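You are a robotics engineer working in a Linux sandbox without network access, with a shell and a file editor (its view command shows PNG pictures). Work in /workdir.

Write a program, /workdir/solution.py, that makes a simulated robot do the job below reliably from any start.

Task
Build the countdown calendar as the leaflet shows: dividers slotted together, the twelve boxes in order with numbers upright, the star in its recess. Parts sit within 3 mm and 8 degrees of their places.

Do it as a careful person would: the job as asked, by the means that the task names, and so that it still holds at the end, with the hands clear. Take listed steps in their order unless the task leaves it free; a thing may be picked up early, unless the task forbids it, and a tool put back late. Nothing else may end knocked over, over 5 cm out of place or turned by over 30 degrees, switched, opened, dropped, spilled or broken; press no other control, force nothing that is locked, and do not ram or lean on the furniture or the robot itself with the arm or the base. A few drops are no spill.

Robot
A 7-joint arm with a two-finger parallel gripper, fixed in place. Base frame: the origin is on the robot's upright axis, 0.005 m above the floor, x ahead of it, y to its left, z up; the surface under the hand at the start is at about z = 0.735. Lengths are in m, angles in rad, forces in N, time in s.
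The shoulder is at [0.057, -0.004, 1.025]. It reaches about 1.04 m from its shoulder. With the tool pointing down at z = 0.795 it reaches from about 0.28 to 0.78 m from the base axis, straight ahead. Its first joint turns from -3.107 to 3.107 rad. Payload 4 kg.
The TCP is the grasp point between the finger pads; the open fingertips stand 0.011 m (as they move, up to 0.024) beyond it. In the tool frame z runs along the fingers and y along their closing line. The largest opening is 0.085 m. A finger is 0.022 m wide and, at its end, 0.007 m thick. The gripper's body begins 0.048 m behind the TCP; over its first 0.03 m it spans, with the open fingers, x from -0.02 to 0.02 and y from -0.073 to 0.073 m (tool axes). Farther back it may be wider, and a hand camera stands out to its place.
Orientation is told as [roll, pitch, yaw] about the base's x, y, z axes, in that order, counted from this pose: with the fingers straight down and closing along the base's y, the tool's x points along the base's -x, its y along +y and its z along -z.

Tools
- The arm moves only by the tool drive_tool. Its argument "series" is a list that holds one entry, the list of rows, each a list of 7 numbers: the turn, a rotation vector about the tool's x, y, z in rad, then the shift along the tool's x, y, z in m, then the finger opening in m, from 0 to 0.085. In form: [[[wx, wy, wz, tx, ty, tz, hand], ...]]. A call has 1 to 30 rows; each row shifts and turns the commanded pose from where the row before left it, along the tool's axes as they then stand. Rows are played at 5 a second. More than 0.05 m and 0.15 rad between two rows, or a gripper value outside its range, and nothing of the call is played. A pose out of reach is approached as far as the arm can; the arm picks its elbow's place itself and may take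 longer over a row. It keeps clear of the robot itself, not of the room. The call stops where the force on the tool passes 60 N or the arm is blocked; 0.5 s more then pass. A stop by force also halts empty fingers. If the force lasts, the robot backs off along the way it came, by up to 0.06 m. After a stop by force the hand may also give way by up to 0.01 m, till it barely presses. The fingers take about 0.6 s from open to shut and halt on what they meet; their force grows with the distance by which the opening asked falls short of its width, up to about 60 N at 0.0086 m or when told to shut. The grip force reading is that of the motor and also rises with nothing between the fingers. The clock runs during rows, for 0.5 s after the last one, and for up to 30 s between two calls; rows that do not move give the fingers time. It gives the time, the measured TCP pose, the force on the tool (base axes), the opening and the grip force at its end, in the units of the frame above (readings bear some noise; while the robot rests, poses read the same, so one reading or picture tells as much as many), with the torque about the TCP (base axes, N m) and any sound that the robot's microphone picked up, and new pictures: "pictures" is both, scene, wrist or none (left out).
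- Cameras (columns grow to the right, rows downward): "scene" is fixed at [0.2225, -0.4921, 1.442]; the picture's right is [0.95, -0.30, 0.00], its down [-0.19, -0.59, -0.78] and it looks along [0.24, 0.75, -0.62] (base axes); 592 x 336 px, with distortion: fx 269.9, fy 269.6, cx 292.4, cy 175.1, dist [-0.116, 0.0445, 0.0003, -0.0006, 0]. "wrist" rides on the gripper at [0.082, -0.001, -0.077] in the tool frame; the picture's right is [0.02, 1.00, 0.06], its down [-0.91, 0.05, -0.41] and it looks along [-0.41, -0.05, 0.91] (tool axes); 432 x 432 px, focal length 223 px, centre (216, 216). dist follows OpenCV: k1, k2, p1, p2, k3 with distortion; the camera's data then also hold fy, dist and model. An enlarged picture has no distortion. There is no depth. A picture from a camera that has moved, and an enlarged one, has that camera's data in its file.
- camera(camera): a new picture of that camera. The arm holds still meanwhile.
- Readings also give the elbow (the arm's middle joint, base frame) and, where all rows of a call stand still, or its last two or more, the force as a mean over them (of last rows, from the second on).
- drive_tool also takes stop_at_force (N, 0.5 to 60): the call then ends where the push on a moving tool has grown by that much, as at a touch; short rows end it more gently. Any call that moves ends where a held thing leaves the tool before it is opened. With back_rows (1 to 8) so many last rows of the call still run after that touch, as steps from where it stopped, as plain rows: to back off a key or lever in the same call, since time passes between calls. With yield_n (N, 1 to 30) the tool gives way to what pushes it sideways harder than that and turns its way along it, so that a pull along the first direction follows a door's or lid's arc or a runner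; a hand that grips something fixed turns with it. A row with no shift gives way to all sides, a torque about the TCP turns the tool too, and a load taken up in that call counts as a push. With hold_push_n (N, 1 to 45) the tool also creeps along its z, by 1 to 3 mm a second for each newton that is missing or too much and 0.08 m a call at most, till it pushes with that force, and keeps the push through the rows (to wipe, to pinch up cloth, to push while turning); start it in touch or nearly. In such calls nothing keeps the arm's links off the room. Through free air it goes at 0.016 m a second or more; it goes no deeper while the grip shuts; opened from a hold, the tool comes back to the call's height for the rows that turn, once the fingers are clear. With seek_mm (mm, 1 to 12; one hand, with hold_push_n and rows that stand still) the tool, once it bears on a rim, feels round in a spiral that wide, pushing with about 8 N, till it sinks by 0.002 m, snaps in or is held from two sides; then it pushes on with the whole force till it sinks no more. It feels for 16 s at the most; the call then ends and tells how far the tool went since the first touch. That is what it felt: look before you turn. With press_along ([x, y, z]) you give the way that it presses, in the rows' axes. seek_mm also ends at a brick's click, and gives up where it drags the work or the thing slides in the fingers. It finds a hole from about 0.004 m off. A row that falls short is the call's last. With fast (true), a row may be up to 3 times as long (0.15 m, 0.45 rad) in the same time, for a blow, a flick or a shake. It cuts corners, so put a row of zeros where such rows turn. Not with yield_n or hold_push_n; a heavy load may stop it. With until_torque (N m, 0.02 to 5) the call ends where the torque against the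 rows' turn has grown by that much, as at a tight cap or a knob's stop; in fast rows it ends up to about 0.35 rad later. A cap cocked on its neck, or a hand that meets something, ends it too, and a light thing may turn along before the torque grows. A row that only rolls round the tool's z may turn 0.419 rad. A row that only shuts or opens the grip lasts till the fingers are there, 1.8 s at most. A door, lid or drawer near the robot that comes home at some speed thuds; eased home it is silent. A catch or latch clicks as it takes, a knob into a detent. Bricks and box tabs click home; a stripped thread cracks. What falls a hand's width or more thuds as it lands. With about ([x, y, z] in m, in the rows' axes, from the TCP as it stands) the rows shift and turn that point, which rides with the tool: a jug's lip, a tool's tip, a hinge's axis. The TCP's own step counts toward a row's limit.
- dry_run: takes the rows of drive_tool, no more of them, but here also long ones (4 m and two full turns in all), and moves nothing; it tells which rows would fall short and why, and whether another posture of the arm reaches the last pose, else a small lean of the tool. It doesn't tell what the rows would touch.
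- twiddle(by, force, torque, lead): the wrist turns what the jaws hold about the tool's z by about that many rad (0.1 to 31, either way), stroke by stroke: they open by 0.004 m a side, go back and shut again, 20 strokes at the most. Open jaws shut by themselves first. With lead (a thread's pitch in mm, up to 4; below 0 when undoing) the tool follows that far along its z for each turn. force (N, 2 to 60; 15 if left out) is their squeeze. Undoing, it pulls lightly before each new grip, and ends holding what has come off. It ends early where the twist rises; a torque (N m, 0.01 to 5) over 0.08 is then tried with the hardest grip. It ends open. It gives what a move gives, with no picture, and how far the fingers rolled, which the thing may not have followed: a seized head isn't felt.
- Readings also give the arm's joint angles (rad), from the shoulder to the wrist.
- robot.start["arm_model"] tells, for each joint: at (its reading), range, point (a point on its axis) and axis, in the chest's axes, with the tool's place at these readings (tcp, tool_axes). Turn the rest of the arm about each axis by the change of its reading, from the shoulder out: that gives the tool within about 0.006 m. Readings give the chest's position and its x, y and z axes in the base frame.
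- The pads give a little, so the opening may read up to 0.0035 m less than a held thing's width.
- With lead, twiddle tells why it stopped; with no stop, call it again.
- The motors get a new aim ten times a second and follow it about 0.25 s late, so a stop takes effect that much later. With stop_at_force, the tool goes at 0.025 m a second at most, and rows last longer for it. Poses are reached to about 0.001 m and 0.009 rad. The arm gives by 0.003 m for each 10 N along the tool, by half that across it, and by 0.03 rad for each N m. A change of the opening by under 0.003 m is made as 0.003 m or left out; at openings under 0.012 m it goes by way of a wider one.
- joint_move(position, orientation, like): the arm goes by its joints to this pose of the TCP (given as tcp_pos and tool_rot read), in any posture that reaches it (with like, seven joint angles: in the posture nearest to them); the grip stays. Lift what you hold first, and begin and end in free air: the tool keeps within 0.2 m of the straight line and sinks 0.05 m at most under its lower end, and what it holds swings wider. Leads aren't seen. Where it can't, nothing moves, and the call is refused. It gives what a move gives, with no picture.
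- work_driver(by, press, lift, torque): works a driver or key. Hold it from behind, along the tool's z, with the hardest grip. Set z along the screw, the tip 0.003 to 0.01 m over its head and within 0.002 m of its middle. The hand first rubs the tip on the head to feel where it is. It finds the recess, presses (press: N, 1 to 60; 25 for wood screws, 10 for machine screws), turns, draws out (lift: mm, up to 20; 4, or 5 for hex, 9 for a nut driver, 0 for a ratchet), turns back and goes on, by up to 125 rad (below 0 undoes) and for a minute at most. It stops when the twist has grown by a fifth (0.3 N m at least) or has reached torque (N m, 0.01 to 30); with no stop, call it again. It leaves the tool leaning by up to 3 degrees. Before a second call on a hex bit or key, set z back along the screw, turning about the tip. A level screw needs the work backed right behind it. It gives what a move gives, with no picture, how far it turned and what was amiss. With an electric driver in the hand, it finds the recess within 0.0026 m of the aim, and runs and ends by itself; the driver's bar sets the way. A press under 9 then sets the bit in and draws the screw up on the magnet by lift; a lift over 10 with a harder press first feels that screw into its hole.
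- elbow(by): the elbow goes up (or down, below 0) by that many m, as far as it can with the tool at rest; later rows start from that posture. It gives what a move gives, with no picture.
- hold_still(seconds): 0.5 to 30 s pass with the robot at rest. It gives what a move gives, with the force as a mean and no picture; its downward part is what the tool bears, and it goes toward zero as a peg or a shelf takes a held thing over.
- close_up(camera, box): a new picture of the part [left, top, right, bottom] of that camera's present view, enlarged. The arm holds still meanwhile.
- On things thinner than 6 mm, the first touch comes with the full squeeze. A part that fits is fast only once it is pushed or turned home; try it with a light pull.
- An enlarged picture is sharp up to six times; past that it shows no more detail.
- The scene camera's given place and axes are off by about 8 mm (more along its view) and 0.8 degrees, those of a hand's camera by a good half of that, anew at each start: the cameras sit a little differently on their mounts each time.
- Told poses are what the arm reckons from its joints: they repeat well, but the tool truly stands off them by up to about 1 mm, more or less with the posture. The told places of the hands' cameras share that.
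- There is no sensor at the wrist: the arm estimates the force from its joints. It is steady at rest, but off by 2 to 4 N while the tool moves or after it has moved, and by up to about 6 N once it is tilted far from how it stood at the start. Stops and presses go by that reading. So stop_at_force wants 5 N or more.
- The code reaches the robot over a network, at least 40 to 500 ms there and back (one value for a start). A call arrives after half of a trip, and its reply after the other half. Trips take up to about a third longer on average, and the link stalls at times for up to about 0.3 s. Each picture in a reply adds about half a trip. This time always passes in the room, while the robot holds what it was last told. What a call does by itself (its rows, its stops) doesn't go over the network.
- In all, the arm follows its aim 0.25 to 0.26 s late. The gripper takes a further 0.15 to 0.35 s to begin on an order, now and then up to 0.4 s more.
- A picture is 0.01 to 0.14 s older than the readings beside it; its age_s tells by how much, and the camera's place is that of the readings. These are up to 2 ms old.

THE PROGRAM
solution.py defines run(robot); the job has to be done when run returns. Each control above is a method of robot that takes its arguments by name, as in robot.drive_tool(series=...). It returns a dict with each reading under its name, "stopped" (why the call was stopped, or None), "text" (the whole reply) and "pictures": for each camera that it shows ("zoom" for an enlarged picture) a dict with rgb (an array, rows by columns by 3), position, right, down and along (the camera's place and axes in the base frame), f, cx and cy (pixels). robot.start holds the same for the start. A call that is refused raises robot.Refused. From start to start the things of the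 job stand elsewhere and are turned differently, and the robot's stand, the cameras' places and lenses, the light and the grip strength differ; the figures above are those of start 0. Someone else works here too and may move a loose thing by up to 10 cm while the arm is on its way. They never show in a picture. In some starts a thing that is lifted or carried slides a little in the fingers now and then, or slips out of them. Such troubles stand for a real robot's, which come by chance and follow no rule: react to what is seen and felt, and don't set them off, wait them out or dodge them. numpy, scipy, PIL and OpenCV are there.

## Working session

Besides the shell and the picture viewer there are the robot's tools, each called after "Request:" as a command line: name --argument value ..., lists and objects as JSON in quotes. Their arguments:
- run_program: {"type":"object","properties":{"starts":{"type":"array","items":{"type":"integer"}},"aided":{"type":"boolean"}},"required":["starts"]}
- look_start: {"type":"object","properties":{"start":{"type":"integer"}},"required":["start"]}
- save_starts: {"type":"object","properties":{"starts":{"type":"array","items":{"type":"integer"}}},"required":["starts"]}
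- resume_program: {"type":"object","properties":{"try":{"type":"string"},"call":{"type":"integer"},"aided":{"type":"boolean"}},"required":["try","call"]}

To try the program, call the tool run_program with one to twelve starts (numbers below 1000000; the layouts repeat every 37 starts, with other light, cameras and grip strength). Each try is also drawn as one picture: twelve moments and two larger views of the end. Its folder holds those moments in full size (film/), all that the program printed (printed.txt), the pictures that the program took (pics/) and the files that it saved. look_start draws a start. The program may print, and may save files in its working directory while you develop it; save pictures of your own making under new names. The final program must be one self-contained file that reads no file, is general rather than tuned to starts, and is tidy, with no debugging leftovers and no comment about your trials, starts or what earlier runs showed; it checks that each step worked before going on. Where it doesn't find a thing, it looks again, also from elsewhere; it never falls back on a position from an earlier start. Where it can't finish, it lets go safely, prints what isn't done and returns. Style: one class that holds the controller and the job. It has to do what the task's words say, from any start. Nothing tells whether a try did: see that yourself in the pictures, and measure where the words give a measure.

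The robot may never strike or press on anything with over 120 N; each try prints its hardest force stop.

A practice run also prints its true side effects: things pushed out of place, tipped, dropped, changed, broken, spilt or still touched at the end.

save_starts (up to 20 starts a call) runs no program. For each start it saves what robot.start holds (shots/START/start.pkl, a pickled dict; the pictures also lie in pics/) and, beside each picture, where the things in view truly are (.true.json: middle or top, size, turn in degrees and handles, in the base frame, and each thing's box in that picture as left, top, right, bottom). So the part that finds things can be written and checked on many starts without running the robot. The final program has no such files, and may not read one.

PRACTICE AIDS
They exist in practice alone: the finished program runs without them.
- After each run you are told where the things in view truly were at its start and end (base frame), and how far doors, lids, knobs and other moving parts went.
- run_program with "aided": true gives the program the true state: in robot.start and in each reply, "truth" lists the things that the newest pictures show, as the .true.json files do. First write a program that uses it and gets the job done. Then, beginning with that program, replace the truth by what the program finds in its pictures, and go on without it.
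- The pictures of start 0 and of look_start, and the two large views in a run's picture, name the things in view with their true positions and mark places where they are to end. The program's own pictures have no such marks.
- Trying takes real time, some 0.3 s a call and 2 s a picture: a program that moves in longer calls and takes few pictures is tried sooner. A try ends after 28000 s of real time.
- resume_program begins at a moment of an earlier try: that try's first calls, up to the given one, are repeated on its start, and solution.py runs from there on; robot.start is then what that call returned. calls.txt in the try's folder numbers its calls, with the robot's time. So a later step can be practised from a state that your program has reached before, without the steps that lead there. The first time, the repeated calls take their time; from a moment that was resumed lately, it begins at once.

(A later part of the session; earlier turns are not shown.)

```bash
cd /workdir && cat src/d_parts.py src/e_control.py
```

```text
@cache
def number_patterns():
    """The knob's disc as a mask, and every number in it at every sixth degree."""
    words = np.array([[INK.index(c) for c in word] for word in NUMBERS.split()], np.float32)
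    inks = words.reshape(3, 15, 4, 17).transpose(0, 2, 1, 3).reshape(12, 15, 17)
    disc = norm(grid(10, 10, 1)) < 9.6
    patterns = np.array([
        cv2.warpAffine(np.pad(-ink, ((4, 2), (2, 2))),
                       cv2.getRotationMatrix2D((10, 10), degrees, 1), (21, 21))[disc]
        for ink in inks for degrees in range(0, 360, 6)])
    return disc, unit(patterns - patterns.mean(1, keepdims=True))


def number_match(patches):
    """The likeness of each patch to each number at each turn."""
    contrast = patches / np.maximum(patches.mean(1, keepdims=True), 1) - 1
    contrast /= np.maximum(norm(contrast), 1.5)[:, None]
    return (contrast @ number_patterns()[1].T).reshape(-1, 12, 60)


def best_apart(sightings, distance):
    """The best sightings, no two of them closer together than the distance."""
    kept = []
    for one in sorted(sightings, key=lambda sighting: -sighting.score):
        if all(norm(one.pose[:2, 3] - other.pose[:2, 3]) > distance for other in kept):
            kept.append(one)
    return kept


def spot_boxes(view, plane, half, scale):
    """The numbered knobs that lie in a plane, no farther than half from its middle."""
    disc = number_patterns()[0]
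    points = grid(half + 10 * MM, half + 10 * MM, MM * scale)
    rgb, seen = plan_view(view, place(plane, points))
    grey = rgb.mean(-1)
    radius = norm(grid(10, 10, 1))
    inner, rim = (np.float32(zone / zone.sum()) for zone in (radius < 6.5, disc & (radius > 8.2)))
    likely = cv2.filter2D(grey, -1, inner) < 0.92 * cv2.filter2D(grey, -1, rim)
    likely &= cv2.erode(np.uint8(seen & (cv2.blur(grey, (9, 9)) > 50)), np.uint8(disc)) > 0
    likely = likely[10:-10, 10:-10]
    match = number_match(sliding_window_view(grey, disc.shape)[likely][:, disc]).max(1)
    return best_apart([SimpleNamespace(score=row.max(), pose=plane @ level(point, row.argmax() * np.pi / 30))
                       for row, point in zip(match, points[10:-10, 10:-10][likely])
                       if row.max() > 0.75], 25 * MM)


def read_number(view, pose, scale):
    """Reads a box whose pose is known but for quarter turns: likeness, number and true pose."""
    spots = grid(10, 10, 1)[number_patterns()[0]] + grid(0.5, 0.5, 0.25).reshape(-1, 1, 3)
    match = number_match(plan_view(view, place(pose, spots * MM * scale))[0].mean(-1))
    match = match.max(0)[:, ::15]
    number, quarters = np.unravel_index(match.argmax(), match.shape)
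    return match.max(), int(number) + 1, pose @ turn(0, 0, quarters * np.pi / 2)


def spot_star(view, plane, half, scale):
    """The best match of the star's golden top in a plane."""
    points = place(plane, grid(half + 25 * MM, half + 25 * MM, MM * scale))
    rgb, seen = plan_view(view, points)
    gold = np.maximum(np.minimum(rgb[..., 0], 1.3 * rgb[..., 1]) - rgb[..., 2], 0) * seen
    sightings = []
    for yaw in np.radians(np.arange(0, 72, 6)):
        top = stencil([ring(STAR_RADII, 10)], yaw, 24 * MM, MM)
        zone = cv2.dilate(top, np.ones((7, 7)))
        zone /= zone.sum()
        top -= (top * zone).sum()
        spread = cv2.filter2D(gold ** 2, -1, zone) - cv2.filter2D(gold, -1, zone) ** 2
        match = cv2.filter2D(gold, -1, top * zone)
        match /= np.sqrt(np.maximum(spread, 200) * (top ** 2 * zone).sum())
        at = np.unravel_index(match.argmax(), match.shape)
        pose = shift(*points[at] - origin(plane)) @ plane @ turn(0, 0, yaw)
        sightings.append(SimpleNamespace(score=match[at], pose=pose))
    return best_apart(sightings, np.inf)


def wood(rgb):
    """How bright the colours are, where they are those of bare wood."""
    red, green, blue = np.moveaxis(rgb + 5, -1, 0)
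    return (np.clip((red / green - 0.85) * 8, 0, 1) * np.clip((green / blue - 1.05) * 8, 0, 1)
            * green / 200)


def spot_dividers(views, plane, half, length, angles):
    """Bright strips of wood of that length, on which all views agree in a plane."""
    step = 1.5 * MM
    points = place(plane, grid(half + length / 2, half + length / 2, step))
    plans = [plan_view(view, points) for view in views]
    agreed = np.min([np.where(seen, wood(rgb), 9) for rgb, seen in plans], 0)
    agreed *= np.sum([seen for _, seen in plans], 0) >= min(2, len(views))
    middle, piece = len(agreed) // 2, length / step / 5
    sightings = []
    for degrees in angles:
        warp = cv2.getRotationMatrix2D((middle, middle), -degrees, 1)
        image = cv2.warpAffine(agreed, warp, agreed.shape)
        flanks = [np.roll(image, side, 0) for side in (-2, 2)]
        ridge = np.clip(image - 0.7 * np.maximum(*flanks) - 0.3 * np.minimum(*flanks), -0.2, 0.5)
        pieces, beyond = cv2.blur(ridge, (int(piece), 1)), cv2.blur(ridge.clip(0), (5, 1))
        along = [np.roll(pieces, round(k * piece), 1) for k in range(-2, 3)]
        match = np.min(along, 0) + np.mean(along, 0)
        for side in (-1, 1):
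            match -= 0.4 * np.roll(beyond, side * round(2.5 * piece + 3), 1)
        peaks = (match > 0.15) & (match == cv2.dilate(match, np.ones((5, 41))))
        for row, column in np.argwhere(peaks):
            pose = turn(0, 0, np.radians(degrees)) @ shift(
                (column - middle) * step, (middle - row) * step, 0)
            sightings.append(SimpleNamespace(score=match[row, column], pose=plane @ pose))
    return best_apart(sightings, 6 * MM)


def find_ends(views, pose, scale):
    """Which kind of divider lies along the x axis of the pose, and where its middle is."""
    x = np.arange(-170, 171) * MM
    steps, weights = np.zeros(len(x)), np.full(len(x), 0.5)
    for view in views:
        eye = unit(place(inverse(pose), origin(view.camera)))
        side = np.sign(eye[1]) * DIVIDER_THICKNESS / 2
        lines = [(0, 0)] * int(eye[2] > 0.5)
        lines += [(side, -depth * MM) for depth, least in ((6, 0.15), (12, 0.1), (24, 0.6))
                  if abs(eye[1]) > least]
        for y, z in lines:
            pixels = project(view, place(pose, np.stack([x, y + 0 * x, z + 0 * x], 1)))
            colours = median_filter(np.log(sample(view.rgb, pixels) + 25), (15, 1))
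            colours -= 0.7 * colours.mean(1, keepdims=True)
            seen = minimum_filter(shown(view, pixels), 11)
            steps += seen * np.tanh(25 * norm(gaussian_filter1d(colours, 1.2, axis=0, order=1)))
            weights += seen
    options = []
    for kind, length in DIVIDER_LENGTH.items():
        half = round(length * scale / MM / 2)
        match = np.sqrt(np.roll(steps / weights, half) * np.roll(steps / weights, -half))
        match *= abs(x) < 0.075
        options.append((match.max(), kind, x[match.argmax()]))
    clarity, kind, middle = max(options)
    return clarity, kind, pose @ shift(middle, 0, 0)


def on_divider(point, divider):
    """Whether a point lies on the line of a divider's top edge."""
    x, y, _ = abs(place(inverse(divider.pose), point))
    return x < DIVIDER_LENGTH[divider.kind] / 2 and y < 7 * MM


class CalendarBuilder:
    """The controller and the job."""

    def __init__(self, robot):
        self.robot = robot
        self.read(robot.start)
        self.aim = self.tool
        self.gap = OPEN
        self.mount = inverse(self.tool) @ self.told_camera(robot.start["pictures"]["wrist"])
        self.mount_error = np.eye(4)
        self.scale = 0.96
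        self.tray = None
        self.parts = []
        self.held = None

    # ------------------------------------------------------------ moving

    def read(self, reply):
        self.reading = reply
        rotation = Rotation.from_euler("xyz", reply["tool_rot"]).as_rotvec()
        self.tool = shift(*reply["tcp_pos"]) @ turn(*rotation) @ DOWN

    def play(self, poses, **options):
        """Drives through the poses, one to a row. False if the arm didn't get there."""
        for first in range(0, len(poses), 30):
            rows = []
            for pose in poses[first:first + 30]:
                step = inverse(self.aim) @ pose
                row = np.round([*rotvec(step), *origin(step), self.gap], 4)
                self.aim = self.aim @ shift(*row[3:6]) @ turn(*row[:3])
                rows.append(row.tolist())
            self.read(self.robot.drive_tool(series=[rows], **options))
            miss = inverse(self.aim) @ self.tool
            short = norm(origin(miss)) > 5 * MM or norm(rotvec(miss)) > 0.04
            short = short or bool(self.reading["stopped"])
            if short:
                self.aim = self.tool
            if self.held and self.reading["finger_gap"] < self.held.least_gap:
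                self.held = None
                raise RuntimeError("it slipped out of the fingers")
            if short:
                return False
        return True

    def line(self, start, goal, step=0.045):
        """Poses from start to goal; the hand turns the way that its last joint allows."""
        a, b = start @ DOWN, goal @ DOWN
        joint = twist_of(start)
        if start is self.aim:
            joint = self.reading["joint angles"][6]
        swing = wrap(bearing(wrist_of(goal)) - bearing(wrist_of(start)))
        wanted = twist_of(goal) - joint + swing
        spin = wanted + wrap(yaw_of(b) - yaw_of(a) - wanted)
        if self.held:
            first, last = (tilt_of(turn(0, 0, -yaw_of(end)) @ end) for end in (a, b))
        else:
            first, last = tilt_of(a), tilt_of(b)
        way = origin(b) - origin(a)
        count = int(max(norm(way) / step, (abs(spin) + norm(last - first)) / 0.145)) + 1
        poses = []
        for share in np.arange(1, count + 1) / count:
            lean, yaw = turn(*first + (last - first) * share), turn(0, 0, yaw_of(a) + spin * share)
            attitude = yaw @ lean if self.held else lean @ yaw
            poses.append(shift(*origin(a) + way * share) @ attitude @ DOWN)
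        return poses

    def move(self, *goals, step=0.045):
        """Moves through free air by way of the goals and comes to rest."""
        poses = [self.aim]
        for goal in goals:
            poses += self.line(poses[-1], goal, step)
        if not self.play(poses[1:] + poses[-1:]):
            return False
        miss = inverse(self.aim) @ self.tool
        self.aim = self.aim @ shift(*origin(miss) * 0.4) @ turn(*rotvec(miss) * 0.1)
        return True

    def ease(self, goal, force=8, step=4 * MM):
        """Moves slowly towards the goal. False if something was in the way."""
        return self.play(self.line(self.aim, goal, step) + [goal], stop_at_force=force)

    def travel(self, goal):
        """Goes to the goal over everything that stands on the table."""
        safe = TABLE_GUESS + 0.2 if self.tray is None else self.tray[2, 3] + 0.078
        for _ in range(3):
            over = [raised(pose, safe - pose[2, 3])
                    for pose in (self.aim, goal) if pose[2, 3] < safe - 2 * MM]
            if self.move(*[leaned(pose, origin(pose), FULL_REACH) for pose in over], goal):
                return
        raise RuntimeError("the arm doesn't get to where it should")

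    def grip(self, gap):
        """Opens or shuts the fingers and gives the opening that they reach."""
        self.gap = float(np.clip(gap, 0, OPEN))
        self.play([self.aim] * 2)
        return self.reading["finger_gap"]

    # ------------------------------------------------------------ looking

    @staticmethod
    def told_camera(picture):
        camera = shift(*picture["position"])
        axes = np.stack([picture["right"], picture["down"], picture["along"]], 1)
        camera[:3, :3] = Rotation.from_matrix(axes).as_matrix()
        return camera

    def view_of(self, picture, on_hand=True):
        told = self.told_camera(picture)
        view = SimpleNamespace(
            rgb=np.asarray(picture["rgb"], np.float32), f=picture["f"], told=told, camera=told,
            centre=np.array([picture["cx"], picture["cy"]]), tool=told @ inverse(self.mount),
            fingers=np.zeros(picture["rgb"].shape[:2], np.uint8))
        if on_hand:
            view.camera = told @ self.mount_error
            pad = self.reading["finger_gap"] / 2
            tip = fingertip(2 * pad)
            blocks = [(0.0115, pad - 0.0004, pad + 0.0075, tip + 0.0007, tip - 0.04),
                      (0.009, pad, pad + 0.015, tip - 0.003, tip - 0.04),
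                      (0.016, pad - 0.001, pad + 0.034, tip - 0.035, tip - 0.055),
                      (0.021, 0.0, 0.075, -0.046, -0.06)]
            for half, inner, outer, low, high in blocks:
                for side in (-1, 1):
                    corners = [[x, side * y, z] for x in (-half, half)
                               for y in (inner, outer) for z in (low, high)]
                    hide(view, place(view.tool, corners))
        return view

    def picture(self, points=None, margin=0.0):
        """A view from the hand's camera: all of it, or enlarged round the points."""
        lens = self.robot.start["pictures"]["wrist"]
        size = np.array(lens["rgb"].shape[1::-1])
        if points is not None:
            seen = place(inverse(self.tool @ self.mount @ self.mount_error), np.atleast_2d(points))
            zoom = lens["f"] / np.maximum(seen[:, 2:], 0.02)
            centre = [lens["cx"], lens["cy"]]
            low = np.clip(((seen[:, :2] - margin) * zoom + centre).min(0), 0, size)
            high = np.clip(((seen[:, :2] + margin) * zoom + centre).max(0), 0, size)
            side = int(max(*(high - low), size.min() / 6))
            if side < 0.95 * size.min():
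                left, top = np.clip((low + high - side) / 2, 0, size - side).astype(int).tolist()
                reply = self.robot.close_up(camera="wrist", box=[left, top, left + side, top + side])
                return self.view_of(reply["pictures"]["zoom"])
        return self.view_of(self.robot.camera(camera="wrist")["pictures"]["wrist"])

    def viewpoint(self, point, distance, twist, tilt=0.0):
        """A tool pose that has the point that far under the camera, tilted across the arm."""
        outward = unit((point - SHOULDER) * [1, 1, 0])
        tool = turn(*outward * tilt) @ turn(0, 0, bearing(outward) - np.pi + twist) @ DOWN
        target = origin(self.mount) + [-0.075, 0, distance]
        return leaned(shift(*point) @ tool @ shift(*-target), point)

    def look_down(self, point, distance, yaw):
        """Takes the camera over a point, with the hand open and turned to that yaw."""
        self.gap = OPEN
        self.travel(self.viewpoint(point, distance, wrap(yaw - bearing(point - SHOULDER) + np.pi)))

    # ------------------------------------------------------------ the tray

    def sight_tray(self, view, guess, yaws):
        likeness, pose = spot_tray(view, origin(guess), 0.25, yaws, self.scale)
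        if likeness < 0.3:
            return None
        slack = [0.01, 0.01, 0.02, 0.01, 0.01, 0.1]
        found = fit([view], edge_model("tray", self.scale), pose, slack, 8 * MM)
        found = fit([view], edge_model("tray", self.scale), found.pose, slack, 4 * MM)
        return found if found.score > 0.55 else None

    def first_views(self):
        """Views in which to seek the tray: those at hand, then a sweep over the table."""
        yield self.view_of(self.robot.start["pictures"]["wrist"])
        height, width = self.robot.start["pictures"]["scene"]["rgb"].shape[:2]
        reply = self.robot.close_up(camera="scene", box=[0, 0, width, height])
        yield self.view_of(reply["pictures"]["zoom"], on_hand=False)
        ahead = bearing(origin(self.tool))
        for angle in ahead + np.array([0, 0.5, 1, 0, -0.5, -1]):
            point = np.array([0.55 * np.cos(angle), 0.55 * np.sin(angle), TABLE_GUESS])
            self.travel(self.viewpoint(point, 0.4, np.pi / 2))
            yield self.picture()

    def find_tray(self):
        yaws = np.radians(np.arange(0, 360, 6))
        for view in self.first_views():
            likeness, guess = spot_tray(view, origin(self.tool), 0.7, yaws[::2], self.scale)
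            if likeness > 0.35:
                self.travel(self.viewpoint(origin(guess), 0.36, np.pi / 2))
                found = self.sight_tray(self.picture(origin(guess), 0.18), guess, yaws)
                if found:
                    return found
        raise RuntimeError("the tray is nowhere to be seen")

    def calibrate(self):
        """Measures the tray's pose, the kit's scale and how the camera truly sits on the hand."""
        sights = [self.find_tray()]
        guess = level(origin(sights[0].pose), yaw_of(sights[0].pose))
        corners = place(guess, tray_outlines()[0])
        for twist, tilt in ((2.1, 0), (1.57, -0.45), (1.2, 0.5), (0, 0), (-1.2, -0.5), (-2.0, 0)):
            self.travel(self.viewpoint(corners.mean(0), 0.24, twist, tilt))
            sights.append(self.sight_tray(self.picture(corners, 0.02), guess, [yaw_of(guess)]))
        found = [sight.edges[0] for sight in sights if sight]
        if len(found) < 5:
            raise RuntimeError("the tray can't be measured")
        model = edge_model("tray", 1.0)

        def errors(x):
            points = place(level(x[:3], x[3]), model.points * x[4])
            error = shift(*x[5:8]) @ turn(*x[8:])
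            misses = [edge_errors(edges, points, edges.view.told @ error) for edges in found]
            return np.concatenate([*misses, x[5:] * 100])

        x = [*origin(guess), yaw_of(guess), self.scale, 0, 0, 0, 0, 0, 0]
        x = least_squares(errors, x, x_scale=MM).x
        x = least_squares(errors, x, loss="soft_l1", f_scale=0.7, x_scale=MM).x
        self.tray, self.scale = level(x[:3], x[3]), x[4]
        self.mount_error = shift(*x[5:8]) @ turn(*x[8:])
        self.mat = x[2] - TRAY_HEIGHT * self.scale
        log("calib", x, [s and round(s.score, 2) for s in sights], np.median(abs(errors(x))))  #DEV
        self.models = {kind: edge_model(kind, self.scale)
                       for kind in ("tray", "long", "short", "box", "star")}
```

```bash
cd /workdir && cat src/f_find.py src/g_job.py
```

```text
    def check_tray(self):
        """Measures the tray's pose anew from where the hand stands."""
        view = self.picture(place(self.tray, self.models["tray"].points), 0.01)
        if self.held:
            hide(view, place(view.tool @ self.held.pose, self.models[self.held.kind].points))
        slack = [MM, MM, 0.3 * MM, 0.001, 0.001, 0.01]
        found = fit([view], self.models["tray"], self.tray, slack, 3 * MM)
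        log("tray", found.score, len(found.met), p6(inverse(self.tray) @ found.pose))  #DEV
        if found.score < 0.5:
            raise RuntimeError("the tray isn't where it was")
        self.tray = level([*found.pose[:2, 3], self.tray[2, 3]], yaw_of(found.pose))

    # ------------------------------------------------------------ finding the parts

    def model_at(self, kind, pose):
        """The edges of a part; of one that is sunk in the tray, only those of its top."""
        model = self.models[kind]
        x, y, z = place(inverse(self.tray), origin(pose)) / self.scale
        if abs(x) > TRAY_INNER[0] or abs(y) > TRAY_INNER[1] or z > KINDS[kind].height - 20 * MM:
            return model
        top = model.normals[:, 2] > 0.9
        return SimpleNamespace(**{name: values[top] for name, values in vars(model).items()})

    def measure(self, kind, views, guess):
        """The part that the views show at about that pose, or None."""
        views = [view for view in views if shown(view, project(view, origin(guess)[None]))[0]]
        if not views:
            return None
        if kind in DIVIDER_LENGTH:
            slack = [0.002, 0.001, 0.001, 0.01, 0.01, 0.02]
            found = fit(views, self.model_at("short", guess), guess, slack, 2 * MM)
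            clarity, kind, guess = find_ends(views, found.pose, self.scale)
            found = fit(views, self.model_at(kind, guess), guess, slack, 2 * MM)
            number, pose, score = 0, found.pose, np.sqrt(clarity * found.score)
        elif kind == "box":
            slack = [0.002, 0.002, 0.004, 0.1, 0.1, 0.1]
            found = fit(views, self.model_at(kind, guess), guess, slack, 4 * MM)
            likeness, number, pose = read_number(views[0], found.pose, self.scale)
            score = (likeness + found.score) / 2 * (likeness > 0.88)
        else:
            found = fit(views, self.models[kind], guess, [0.002, 0.002, 0.004, 0.05, 0.05, 0.1], 4 * MM)
            number, pose, score = 0, found.pose, found.score ** 2
        part = SimpleNamespace(kind=kind, number=number, pose=pose, score=score)
        return self.rested(part) if score > 0.6 else None

    def rested(self, part):
        """The part, set level on the tray, the mat or the table if it seems to stand on one."""
        foot = part.pose[2, 3] - KINDS[part.kind].height * self.scale
        for ground in (self.tray[2, 3], self.mat, self.mat - MAT_THICKNESS):
            if abs(foot - ground) < 2 * MM and norm(tilt_of(part.pose)) < 0.03:
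                part.pose = raised(level(origin(part.pose), yaw_of(part.pose)), ground - foot)
        return part

    def spot_blocks(self, kind, views, planes, half):
        """The boxes or stars whose tops lie in the planes, within half of their middles."""
        spotter = spot_boxes if kind == "box" else spot_star
        parts = [self.measure(kind, [view], one.pose) for view, plane in product(views, planes)
                 for one in spotter(view, plane, half, self.scale) if one.score > 0.75]
        return [part for part in parts if part]

    def spot_standing(self, views, planes, half, angles=range(180)):
        """The dividers whose top edges lie in the planes, within half of their middles."""
        length = DIVIDER_LENGTH["short"] * self.scale
        sightings = [one for plane in planes
                     for one in spot_dividers(views, plane, half, length, angles)]
        parts = []
        for one in sorted(sightings, key=lambda sighting: -sighting.score)[:30]:
            if not any(on_divider(origin(one.pose), other) for other in parts):
                part = self.measure("short", views, one.pose)
                if part and not any(on_divider(origin(part.pose), other) for other in parts):
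                    parts.append(part)
        return parts

    def planes(self, kind, x, y, grounds):
        """The planes of the tops of such parts, if they stand so high over the mat."""
        top = (KINDS[kind].height - TRAY_HEIGHT) * self.scale
        return [self.tray @ shift(x, y, top + ground) for ground in grounds]

    def stand_over(self, x, y):
        """Takes the camera over a spot, given in the tray's axes."""
        point = place(self.tray, [x, y, 0])
        point[:2] *= max(1.0, 0.4 / norm(point[:2]))
        self.look_down(point, 0.3, yaw_of(self.tray))

    def survey(self, aside=0.0, back=0.0):
        """Looks over the whole table and lists the parts."""
        columns = aside + 0.2 * np.arange(-2, 3)
        stations = [(x, -0.06, (-0.11, 0.09)) for x in columns]
        stations += [(x, 0.16, (0.08,)) for x in columns[::-1]]
        views, blocks = [], []
        for x, y, rows in stations:
            self.stand_over(x, y + back)
            for row in np.add(rows, back):
                views.append(self.picture(place(self.tray, rectangle(0.14, 0.12) + [x, row, 0])))
                for kind in ("box", "star"):
                    planes = self.planes(kind, x, row, (0, 0.03))
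                    blocks += self.spot_blocks(kind, views[-1:], planes, 0.17)
        planes = self.planes("short", 0, 0, (0, -MAT_THICKNESS))
        self.parts = best_apart(blocks, 25 * MM) + self.spot_standing(views, planes, 0.4)
        for part in self.parts: log("loose", part.kind, part.number, part.score, p6(inverse(self.tray) @ part.pose))  #DEV

    def search(self, kind, point):
        """Looks round a point from three sides and lists anew the parts that are near it."""
        x, y, _ = place(inverse(self.tray), point)
        half = 0.18 if kind in DIVIDER_LENGTH else 0.13
        views = []
        for aside, back in ((0.04, -0.11), (-0.07, 0), (0.04, 0.11)):
            self.stand_over(x + aside, y + back)
            views.append(self.picture(place(self.tray, rectangle(half, 0.12) + [x, y, 0])))
        found = best_apart(
            [part for block in ("box", "star") for part in self.spot_blocks(
                block, views, self.planes(block, x, y, (0, 0.018, 0.036)), half)], 25 * MM)
        grounds = (0, -MAT_THICKNESS, TRAY_HEIGHT * self.scale)
        found += self.spot_standing(views, self.planes("short", x, y, grounds), 0.12)
        for part in found: log("found", part.kind, part.number, part.score, p6(inverse(self.tray) @ part.pose))  #DEV
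        self.parts = found + [
            part for part in self.parts if norm((origin(part.pose) - point)[:2]) > 0.06
            and all(norm(origin(part.pose) - origin(new.pose)) > 12 * MM for new in found)]

    def look_at(self, kind, guess, yaw):
        """The part of that kind close to the guess, seen from close by, or None."""
        self.look_down(origin(guess), 0.17 if kind in DIVIDER_LENGTH else 0.145, yaw)
        view = self.picture(place(guess, self.models[kind].points), 12 * MM)
        if kind in DIVIDER_LENGTH:
            parts = [self.measure(kind, [view], guess @ shift(0, y * MM, 0)) for y in (0, -3, 3)]
        else:
            parts = self.spot_blocks(kind, [view], [guess], 10 * MM)
        for part in best_apart(filter(None, parts), 0):
            log("look", kind, part and (part.kind, part.number, round(part.score, 2), p6(inverse(guess) @ part.pose)))  #DEV
            if part.kind == kind and norm(origin(part.pose) - origin(guess)) < 12 * MM:
                return part
        return None

    # ------------------------------------------------------------ taking a part

    def opening(self, kind):
        return KINDS[kind].width * self.scale + 8 * MM

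    def grips(self, part):
        """Ways to hold a part: where on its top, which way round, and what speaks against it."""
        if part.kind == "box":
            return [(turn(0, 0, yaw), 1.0, 0.0) for yaw in np.radians(range(0, 360, 15))]
        if part.kind == "star":
            return [(turn(0, 0, yaw) @ level([0, 2.4 * MM * self.scale, 0], flip), 1.0, 0.0)
                    for yaw in np.radians(range(0, 360, 72)) for flip in (0, np.pi)]
        end = DIVIDER_LENGTH[part.kind] * self.scale / 2 - 16 * MM
        return [(level([share * end, 0, 0], flip) @ turn(0, pitch, 0), bite,
                 (share != 0 or pitch != 0 or bite < 1) + abs(share) / 4 + abs(pitch) + 1 - bite)
                for flip, share, pitch, bite in product(
                    (0, np.pi), (0, -0.5, 0.5, -1, 1), (0, -0.15, -0.3, -0.5), (1.0, 0.45))
                if bite == 1 or pitch == 0]

    def crowding(self, tool, gap, obstacles):
        """By how many millimetres the open fingers come too near to the obstacles."""
        x, y, z = place(inverse(tool), obstacles).T
        behind = fingertip(gap) - z
        outer = gap / 2 + np.interp(behind, [4 * MM, 7 * MM], [7 * MM, 13 * MM])
        clearance = np.max([abs(x) - 11 * MM, abs(y) - outer, -behind], 0).min()
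        return max(0.0, 1.5 - clearance / MM)

    def hold_for(self, pose, target, symmetry):
        """Of the target's turns, the one that suits the arm best for a part so held, and its cost."""
        def strain(turned):
            tool = raised(turned, 0.04) @ inverse(pose)
            twist = abs(twist_of(tool))
            inward = -tool[:2, 2] @ unit(wrist_of(tool)[:2])
            return (0.1 * twist ** 2 + 10 * max(0, twist - 2.5) + 10 * max(0, inward - 0.15)
                    + 300 * max(0, norm(wrist_of(tool)) - EASY_REACH))

        turns = [target @ turn(0, 0, 2 * np.pi * k / symmetry) for k in range(symmetry)]
        best = min(turns, key=strain)
        return best, strain(best)

    def plan_grasp(self, part, target):
        """The best tool pose for taking the part to the target."""
        kind, gap = KINDS[part.kind], self.opening(part.kind)
        obstacles = np.concatenate(
            [place(self.tray, self.models["tray"].points)]
            + [place(other.pose, self.models[other.kind].points) for other in self.parts])
        options = []
        for grip, bite, cost in self.grips(part):
            depth = kind.bite * bite * self.scale
            centre = part.pose @ shift(0, 0, -depth / 2) @ grip
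            upright = centre @ shift(0, 0, fingertip(kind.width * self.scale) - depth / 2) @ DOWN
            tool = leaned(upright, origin(centre), FULL_REACH)
            tips = rectangle(11 * MM, kind.width / 2 + 7 * MM, fingertip(kind.width * self.scale))
            dip = -depth - place(inverse(part.pose) @ tool, tips)[:, 2].min()
            tool = tool @ shift(0, 0, -dip)
            twist = abs(twist_of(tool))
            camera = place(inverse(self.tray) @ tool, [0.1, 0, -0.08])
            cost += 0.1 * twist ** 2 + 10 * max(0, twist - 2.5) + 20 * max(0, camera[1] - 0.19)
            cost += 25 * abs(rotvec(inverse(upright) @ tool)[0]) + self.crowding(tool, gap, obstacles)
            cost += min(2, self.hold_for(inverse(tool) @ part.pose, target, kind.symmetry)[1])
            options.append((cost, tool))
        cost, tool = min(options, key=lambda option: option[0])
        log("grasp", cost, twist_of(tool), p6(inverse(part.pose) @ tool @ DOWN), self.crowding(tool, gap, obstacles))  #DEV
        return tool

    def take(self, part, target):
        """Looks at the part from close by, grips it and lifts it a little."""
        kind = KINDS[part.kind]
        seen = self.look_at(part.kind, part.pose, yaw_of(self.plan_grasp(part, target) @ DOWN))
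        if not seen or seen.number != part.number:
            raise RuntimeError("it isn't where it was seen")
        grasp = self.plan_grasp(seen, target)
        self.gap = self.opening(part.kind)
        approach = [leaned(grasp @ shift(0, 0, -0.05), origin(part.pose), FULL_REACH),
                    grasp @ shift(0, 0, -kind.bite - 6 * MM)]
        if not (self.move(*approach) and self.ease(grasp)):
            raise RuntimeError("something is in the fingers' way")
        if self.tool[2, 3] < grasp[2, 3] - MM:
            self.move(raised(self.aim, 1.2 * MM))
        width = kind.width * self.scale
        gap = self.grip(width - kind.squeeze)
        log("gripped", (gap - width) * 1000, self.reading["grasp_force"], self.reading["force"], p6(inverse(grasp) @ self.tool))  #DEV
        least_gap = self.gap + 1.2 * MM
        if not least_gap < gap < width + 4 * MM:
            raise RuntimeError("the fingers missed it")
        pose = inverse(self.tool) @ seen.pose
        centre = np.array([0, 0, fingertip(gap) - kind.bite / 2])
        pose = turned_about(pose, centre, [-np.arctan2(pose[1, 2], -pose[2, 2]), 0, 0])
        if part.kind in DIVIDER_LENGTH:
            pose = turned_about(pose, centre, [0, 0, -wrap(bearing(pose[:2, 0]), np.pi)])
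        pose[1, 3] = (inverse(grasp) @ seen.pose)[1, 3] if part.kind == "star" else 0
        self.held = SimpleNamespace(kind=part.kind, number=part.number, pose=pose,
                                    least_gap=least_gap)
        if not self.move(raised(self.aim, 12 * MM), step=6.5 * MM):
            raise RuntimeError("it is stuck")

    def check_hold(self):
        """Measures how the part sits in the fingers."""
        held, model = self.held, self.models[self.held.kind]
        view = self.picture(place(self.tool @ held.pose, model.points), 8 * MM)
        slack = [2 * MM, 0.5 * MM, 2 * MM, 0.01, 0.03, 0.03]
        if held.kind in DIVIDER_LENGTH:
            slack = [0.15 * MM, 0.5 * MM, 0.5 * MM, 0.003, 0.002, 0.01]
        fits = [fit([view], model, raised(view.tool @ held.pose, -slide), slack, 3 * MM,
                    view.tool @ shift(0, 0, 18 * MM)) for slide in (0, 4 * MM, 8 * MM)]
        log("slides", [round(f.score, 2) for f in fits], [p6(inverse(view.tool) @ f.pose)[:3] for f in fits])  #DEV
        found = fits[0] if held.kind in DIVIDER_LENGTH else max(fits, key=lambda one: one.score)
        pose = inverse(view.tool) @ found.pose
        log("hold", found.score, len(found.met), (origin(pose) - origin(held.pose)) * 1000, np.degrees(rotvec(pose @ inverse(held.pose))), origin(pose) * 1000)  #DEV
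        _STATE.setdefault("hold", []).append((len(_VIEWS) - 1, held.kind, held.pose, pose))  #DEV
        if found.score > 0.5:
            held.pose = pose

    # ------------------------------------------------------------ placing a part

    def let_go(self):
        kind, self.held = self.held.kind, None
        self.grip(KINDS[kind].width * self.scale + 3.5 * MM)
        self.move(self.aim, self.aim @ shift(0, 0, -0.03), step=8 * MM)

    def settle(self, goal, tolerance):
        """Goes to the goal until the hand's turn about the vertical is right."""
        for _ in range(8):
            self.move(goal @ turn(0, 0, 0.02), goal)
            if abs(rotvec(inverse(goal) @ self.tool)[2]) < tolerance:
                return

    def feel_in(self, start):
        """Presses lightly from a pose in touch and feels round until the part sinks."""
        along = (start @ self.held.pose)[:3, 0]
        across = np.cross(UP, along)
        if self.held.kind in DIVIDER_LENGTH:
            path = [(0, 0), (0, 1.1), (0, -1.1), (1, -1.3), (1, 1.3), (-1, 1.3), (-1, -1.3),
                    (0, -2.2), (0, 2.2)]
        else:
            path = [(0, 0), *ring(1.3, 7)[:, :2], *ring(2.2, 10)[:, :2]]
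        for x, y in path:
            pose = shift(*(x * along + y * across - 2 * UP) * MM) @ start
            self.play([pose] * 2)
            log("feel", round(x, 1), round(y, 1), (origin(self.tool) - origin(pose)) * 1000, self.reading["force"], self.reading["wrist_torque"])  #DEV
            if self.tool[2, 3] - pose[2, 3] < 0.8 * MM:
                return True
        return False

    def insert(self, goal):
        """Brings the held part from just over its place down to the goal.

        The camera sees a held divider edge-on and can't tell how far it has slid down in the
        fingers, so it is lowered slowly and may be home before the hand is.
        """
        kind, divider = KINDS[self.held.kind], self.held.kind in DIVIDER_LENGTH
        doubt = kind.bite if divider else 2 * MM
        self.settle(raised(goal, kind.sunk * self.scale + doubt), 0.002 if divider else 0.005)
        if not divider and not self.feel_in(raised(goal, kind.sunk * self.scale)):
            return False
        for _ in range(4):
            self.ease(raised(self.aim, goal[2, 3] - self.aim[2, 3]), 8, (1.5 if divider else 4) * MM)
            log("sunk", (origin(self.tool) - origin(goal)) * 1000, self.reading["force"])  #DEV
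            if self.tool[2, 3] - goal[2, 3] < 2 * MM:
                return True
            if not self.feel_in(shift(*origin(self.tool) - origin(goal)) @ goal):
                break
        return self.tool[2, 3] - goal[2, 3] < doubt

    def put(self, spot):
        """Puts the held part into its place."""
        kind = KINDS[self.held.kind]
        target = self.hold_for(self.held.pose, self.tray @ spot, kind.symmetry)[0]
        spot = inverse(self.tray) @ target
        clear = kind.sunk * self.scale + 18 * MM
        self.travel(raised(target, clear) @ inverse(self.held.pose))
        for _ in range(2):
            self.check_hold()
            self.check_tray()
            goal = self.tray @ spot @ inverse(self.held.pose)
            if self.insert(goal):
                self.let_go()
                return
            self.move(raised(self.aim, goal[2, 3] + clear - self.aim[2, 3]), step=0.01)
        raise RuntimeError("it doesn't go in")

    def set_down(self, spot):
        """Stands the held part on top of the tray, where it can be taken afresh."""
        held, kind = self.held, KINDS[self.held.kind]
        symmetry = 4 if held.kind == "box" else kind.symmetry
        if held.kind in DIVIDER_LENGTH:
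            spot = shift(0, -(TRAY_INNER[1] + 6 * MM) * self.scale, 0)
        else:
            spot = spot @ turn(0, 0, np.pi / symmetry)
        target = self.hold_for(held.pose, self.tray @ raised(spot, kind.sunk * self.scale), symmetry)[0]
        self.travel(raised(target, 18 * MM) @ inverse(held.pose))
        self.check_hold()
        goal = target @ inverse(held.pose)
        self.move(raised(goal, 16 * MM))
        self.ease(raised(goal, -0.5 * MM), 6, 1.5 * MM)
        self.let_go()
        return SimpleNamespace(kind=held.kind, number=held.number, pose=target)

    def held_well(self, spot):
        kind, pose = KINDS[self.held.kind], self.held.pose
        bite = fingertip(kind.width) - pose[2, 3]
        return (norm(tilt_of(DOWN @ pose)) < 0.1 and abs(pose[0, 3]) < 6 * MM
                and bite > 0.55 * kind.bite
                and self.hold_for(pose, self.tray @ spot, kind.symmetry)[1] < 2.5)

    # ------------------------------------------------------------ the job

    def steps(self):
        """The leaflet's steps: each part's kind and number, and its place in the tray."""
        def spot(x, y, z, yaw=0.0):
            return level(np.array([x, y, z]) * self.scale, yaw)

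        return ([("long", 0, spot(0, y * PITCH, 0)) for y in (0.5, -0.5)]
                + [("short", 0, spot(x * PITCH, 0, 0, np.pi / 2)) for x in (-1, 1, 0)]
                + [("box", n + 1, spot((n % 4 - 1.5) * PITCH, (1 - n // 4) * PITCH, KNOB_HEIGHT))
                   for n in range(12)]
                + [("star", 0, spot(0, RECESS_Y, STAR_HEIGHT - RECESS_DEPTH))])

    def sits_at(self, part, step):
        """Whether the part is the step's own and sits in its place."""
        kind, number, spot = step
        off = inverse(self.tray @ spot) @ part.pose
        return ((part.kind, part.number) == (kind, number) and norm(origin(off)) < 2.7 * MM
                and norm(tilt_of(off)) < 0.08
                and abs(wrap(yaw_of(off), 2 * np.pi / KINDS[kind].symmetry)) < 0.1)

    def candidates(self, step):
        """The listed parts that would do for the step, nearest first."""
        parts = [part for part in self.parts if (part.kind, part.number) == step[:2]
                 and not any(self.sits_at(part, other) for other in self.steps())]
        return sorted(parts, key=lambda part: norm(origin(part.pose) - SHOULDER))

    def build_in(self, part, step):
        """Takes the part to the step's place and checks that it sits there."""
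        kind, _, spot = step
        self.parts = [other for other in self.parts if other is not part]
        self.take(part, self.tray @ spot)
        if not self.held_well(spot):
            self.take(self.set_down(spot), self.tray @ spot)
        self.put(spot)
        seen = self.look_at(kind, self.tray @ spot, yaw_of(self.tool @ DOWN))
        if not (seen and self.sits_at(seen, step)):
            raise RuntimeError("it doesn't sit in its place")
        self.parts.append(seen)

    def do_step(self, step):
        log("=====", *step[:2])  #DEV
        for _ in range(4):
            for aside, back in ((0, 0), (0.1, -0.1)):
                if any(self.sits_at(part, step) for part in self.parts):
                    return
                if not self.candidates(step):
                    if _STATE.get("skip"): print("SKIP", *step[:2]); return  #DEV
                    self.survey(aside, back)
            if not self.candidates(step):
                raise RuntimeError("it is nowhere to be seen")
            try:
                return self.build_in(self.candidates(step)[0], step)
            except RuntimeError as trouble:
                log("TROUBLE", trouble, p6(inverse(self.tray) @ self.tool @ DOWN)); print(len(_REC), *step[:2], trouble)  #DEV
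                if self.held:
                    self.set_down(step[2])
                point = origin(self.tool)
                self.grip(max(self.gap, self.opening(step[0])))
                self.move(raised(self.aim, 0.03))
                self.search(step[0], point)
        raise RuntimeError("it wouldn't go into its place")

    def run(self):
        self.calibrate()
        self.survey()
        for step in self.steps():
            self.do_step(step)
        self.stand_over(0, 0)


def run(robot):
    CalendarBuilder(robot).run()
```

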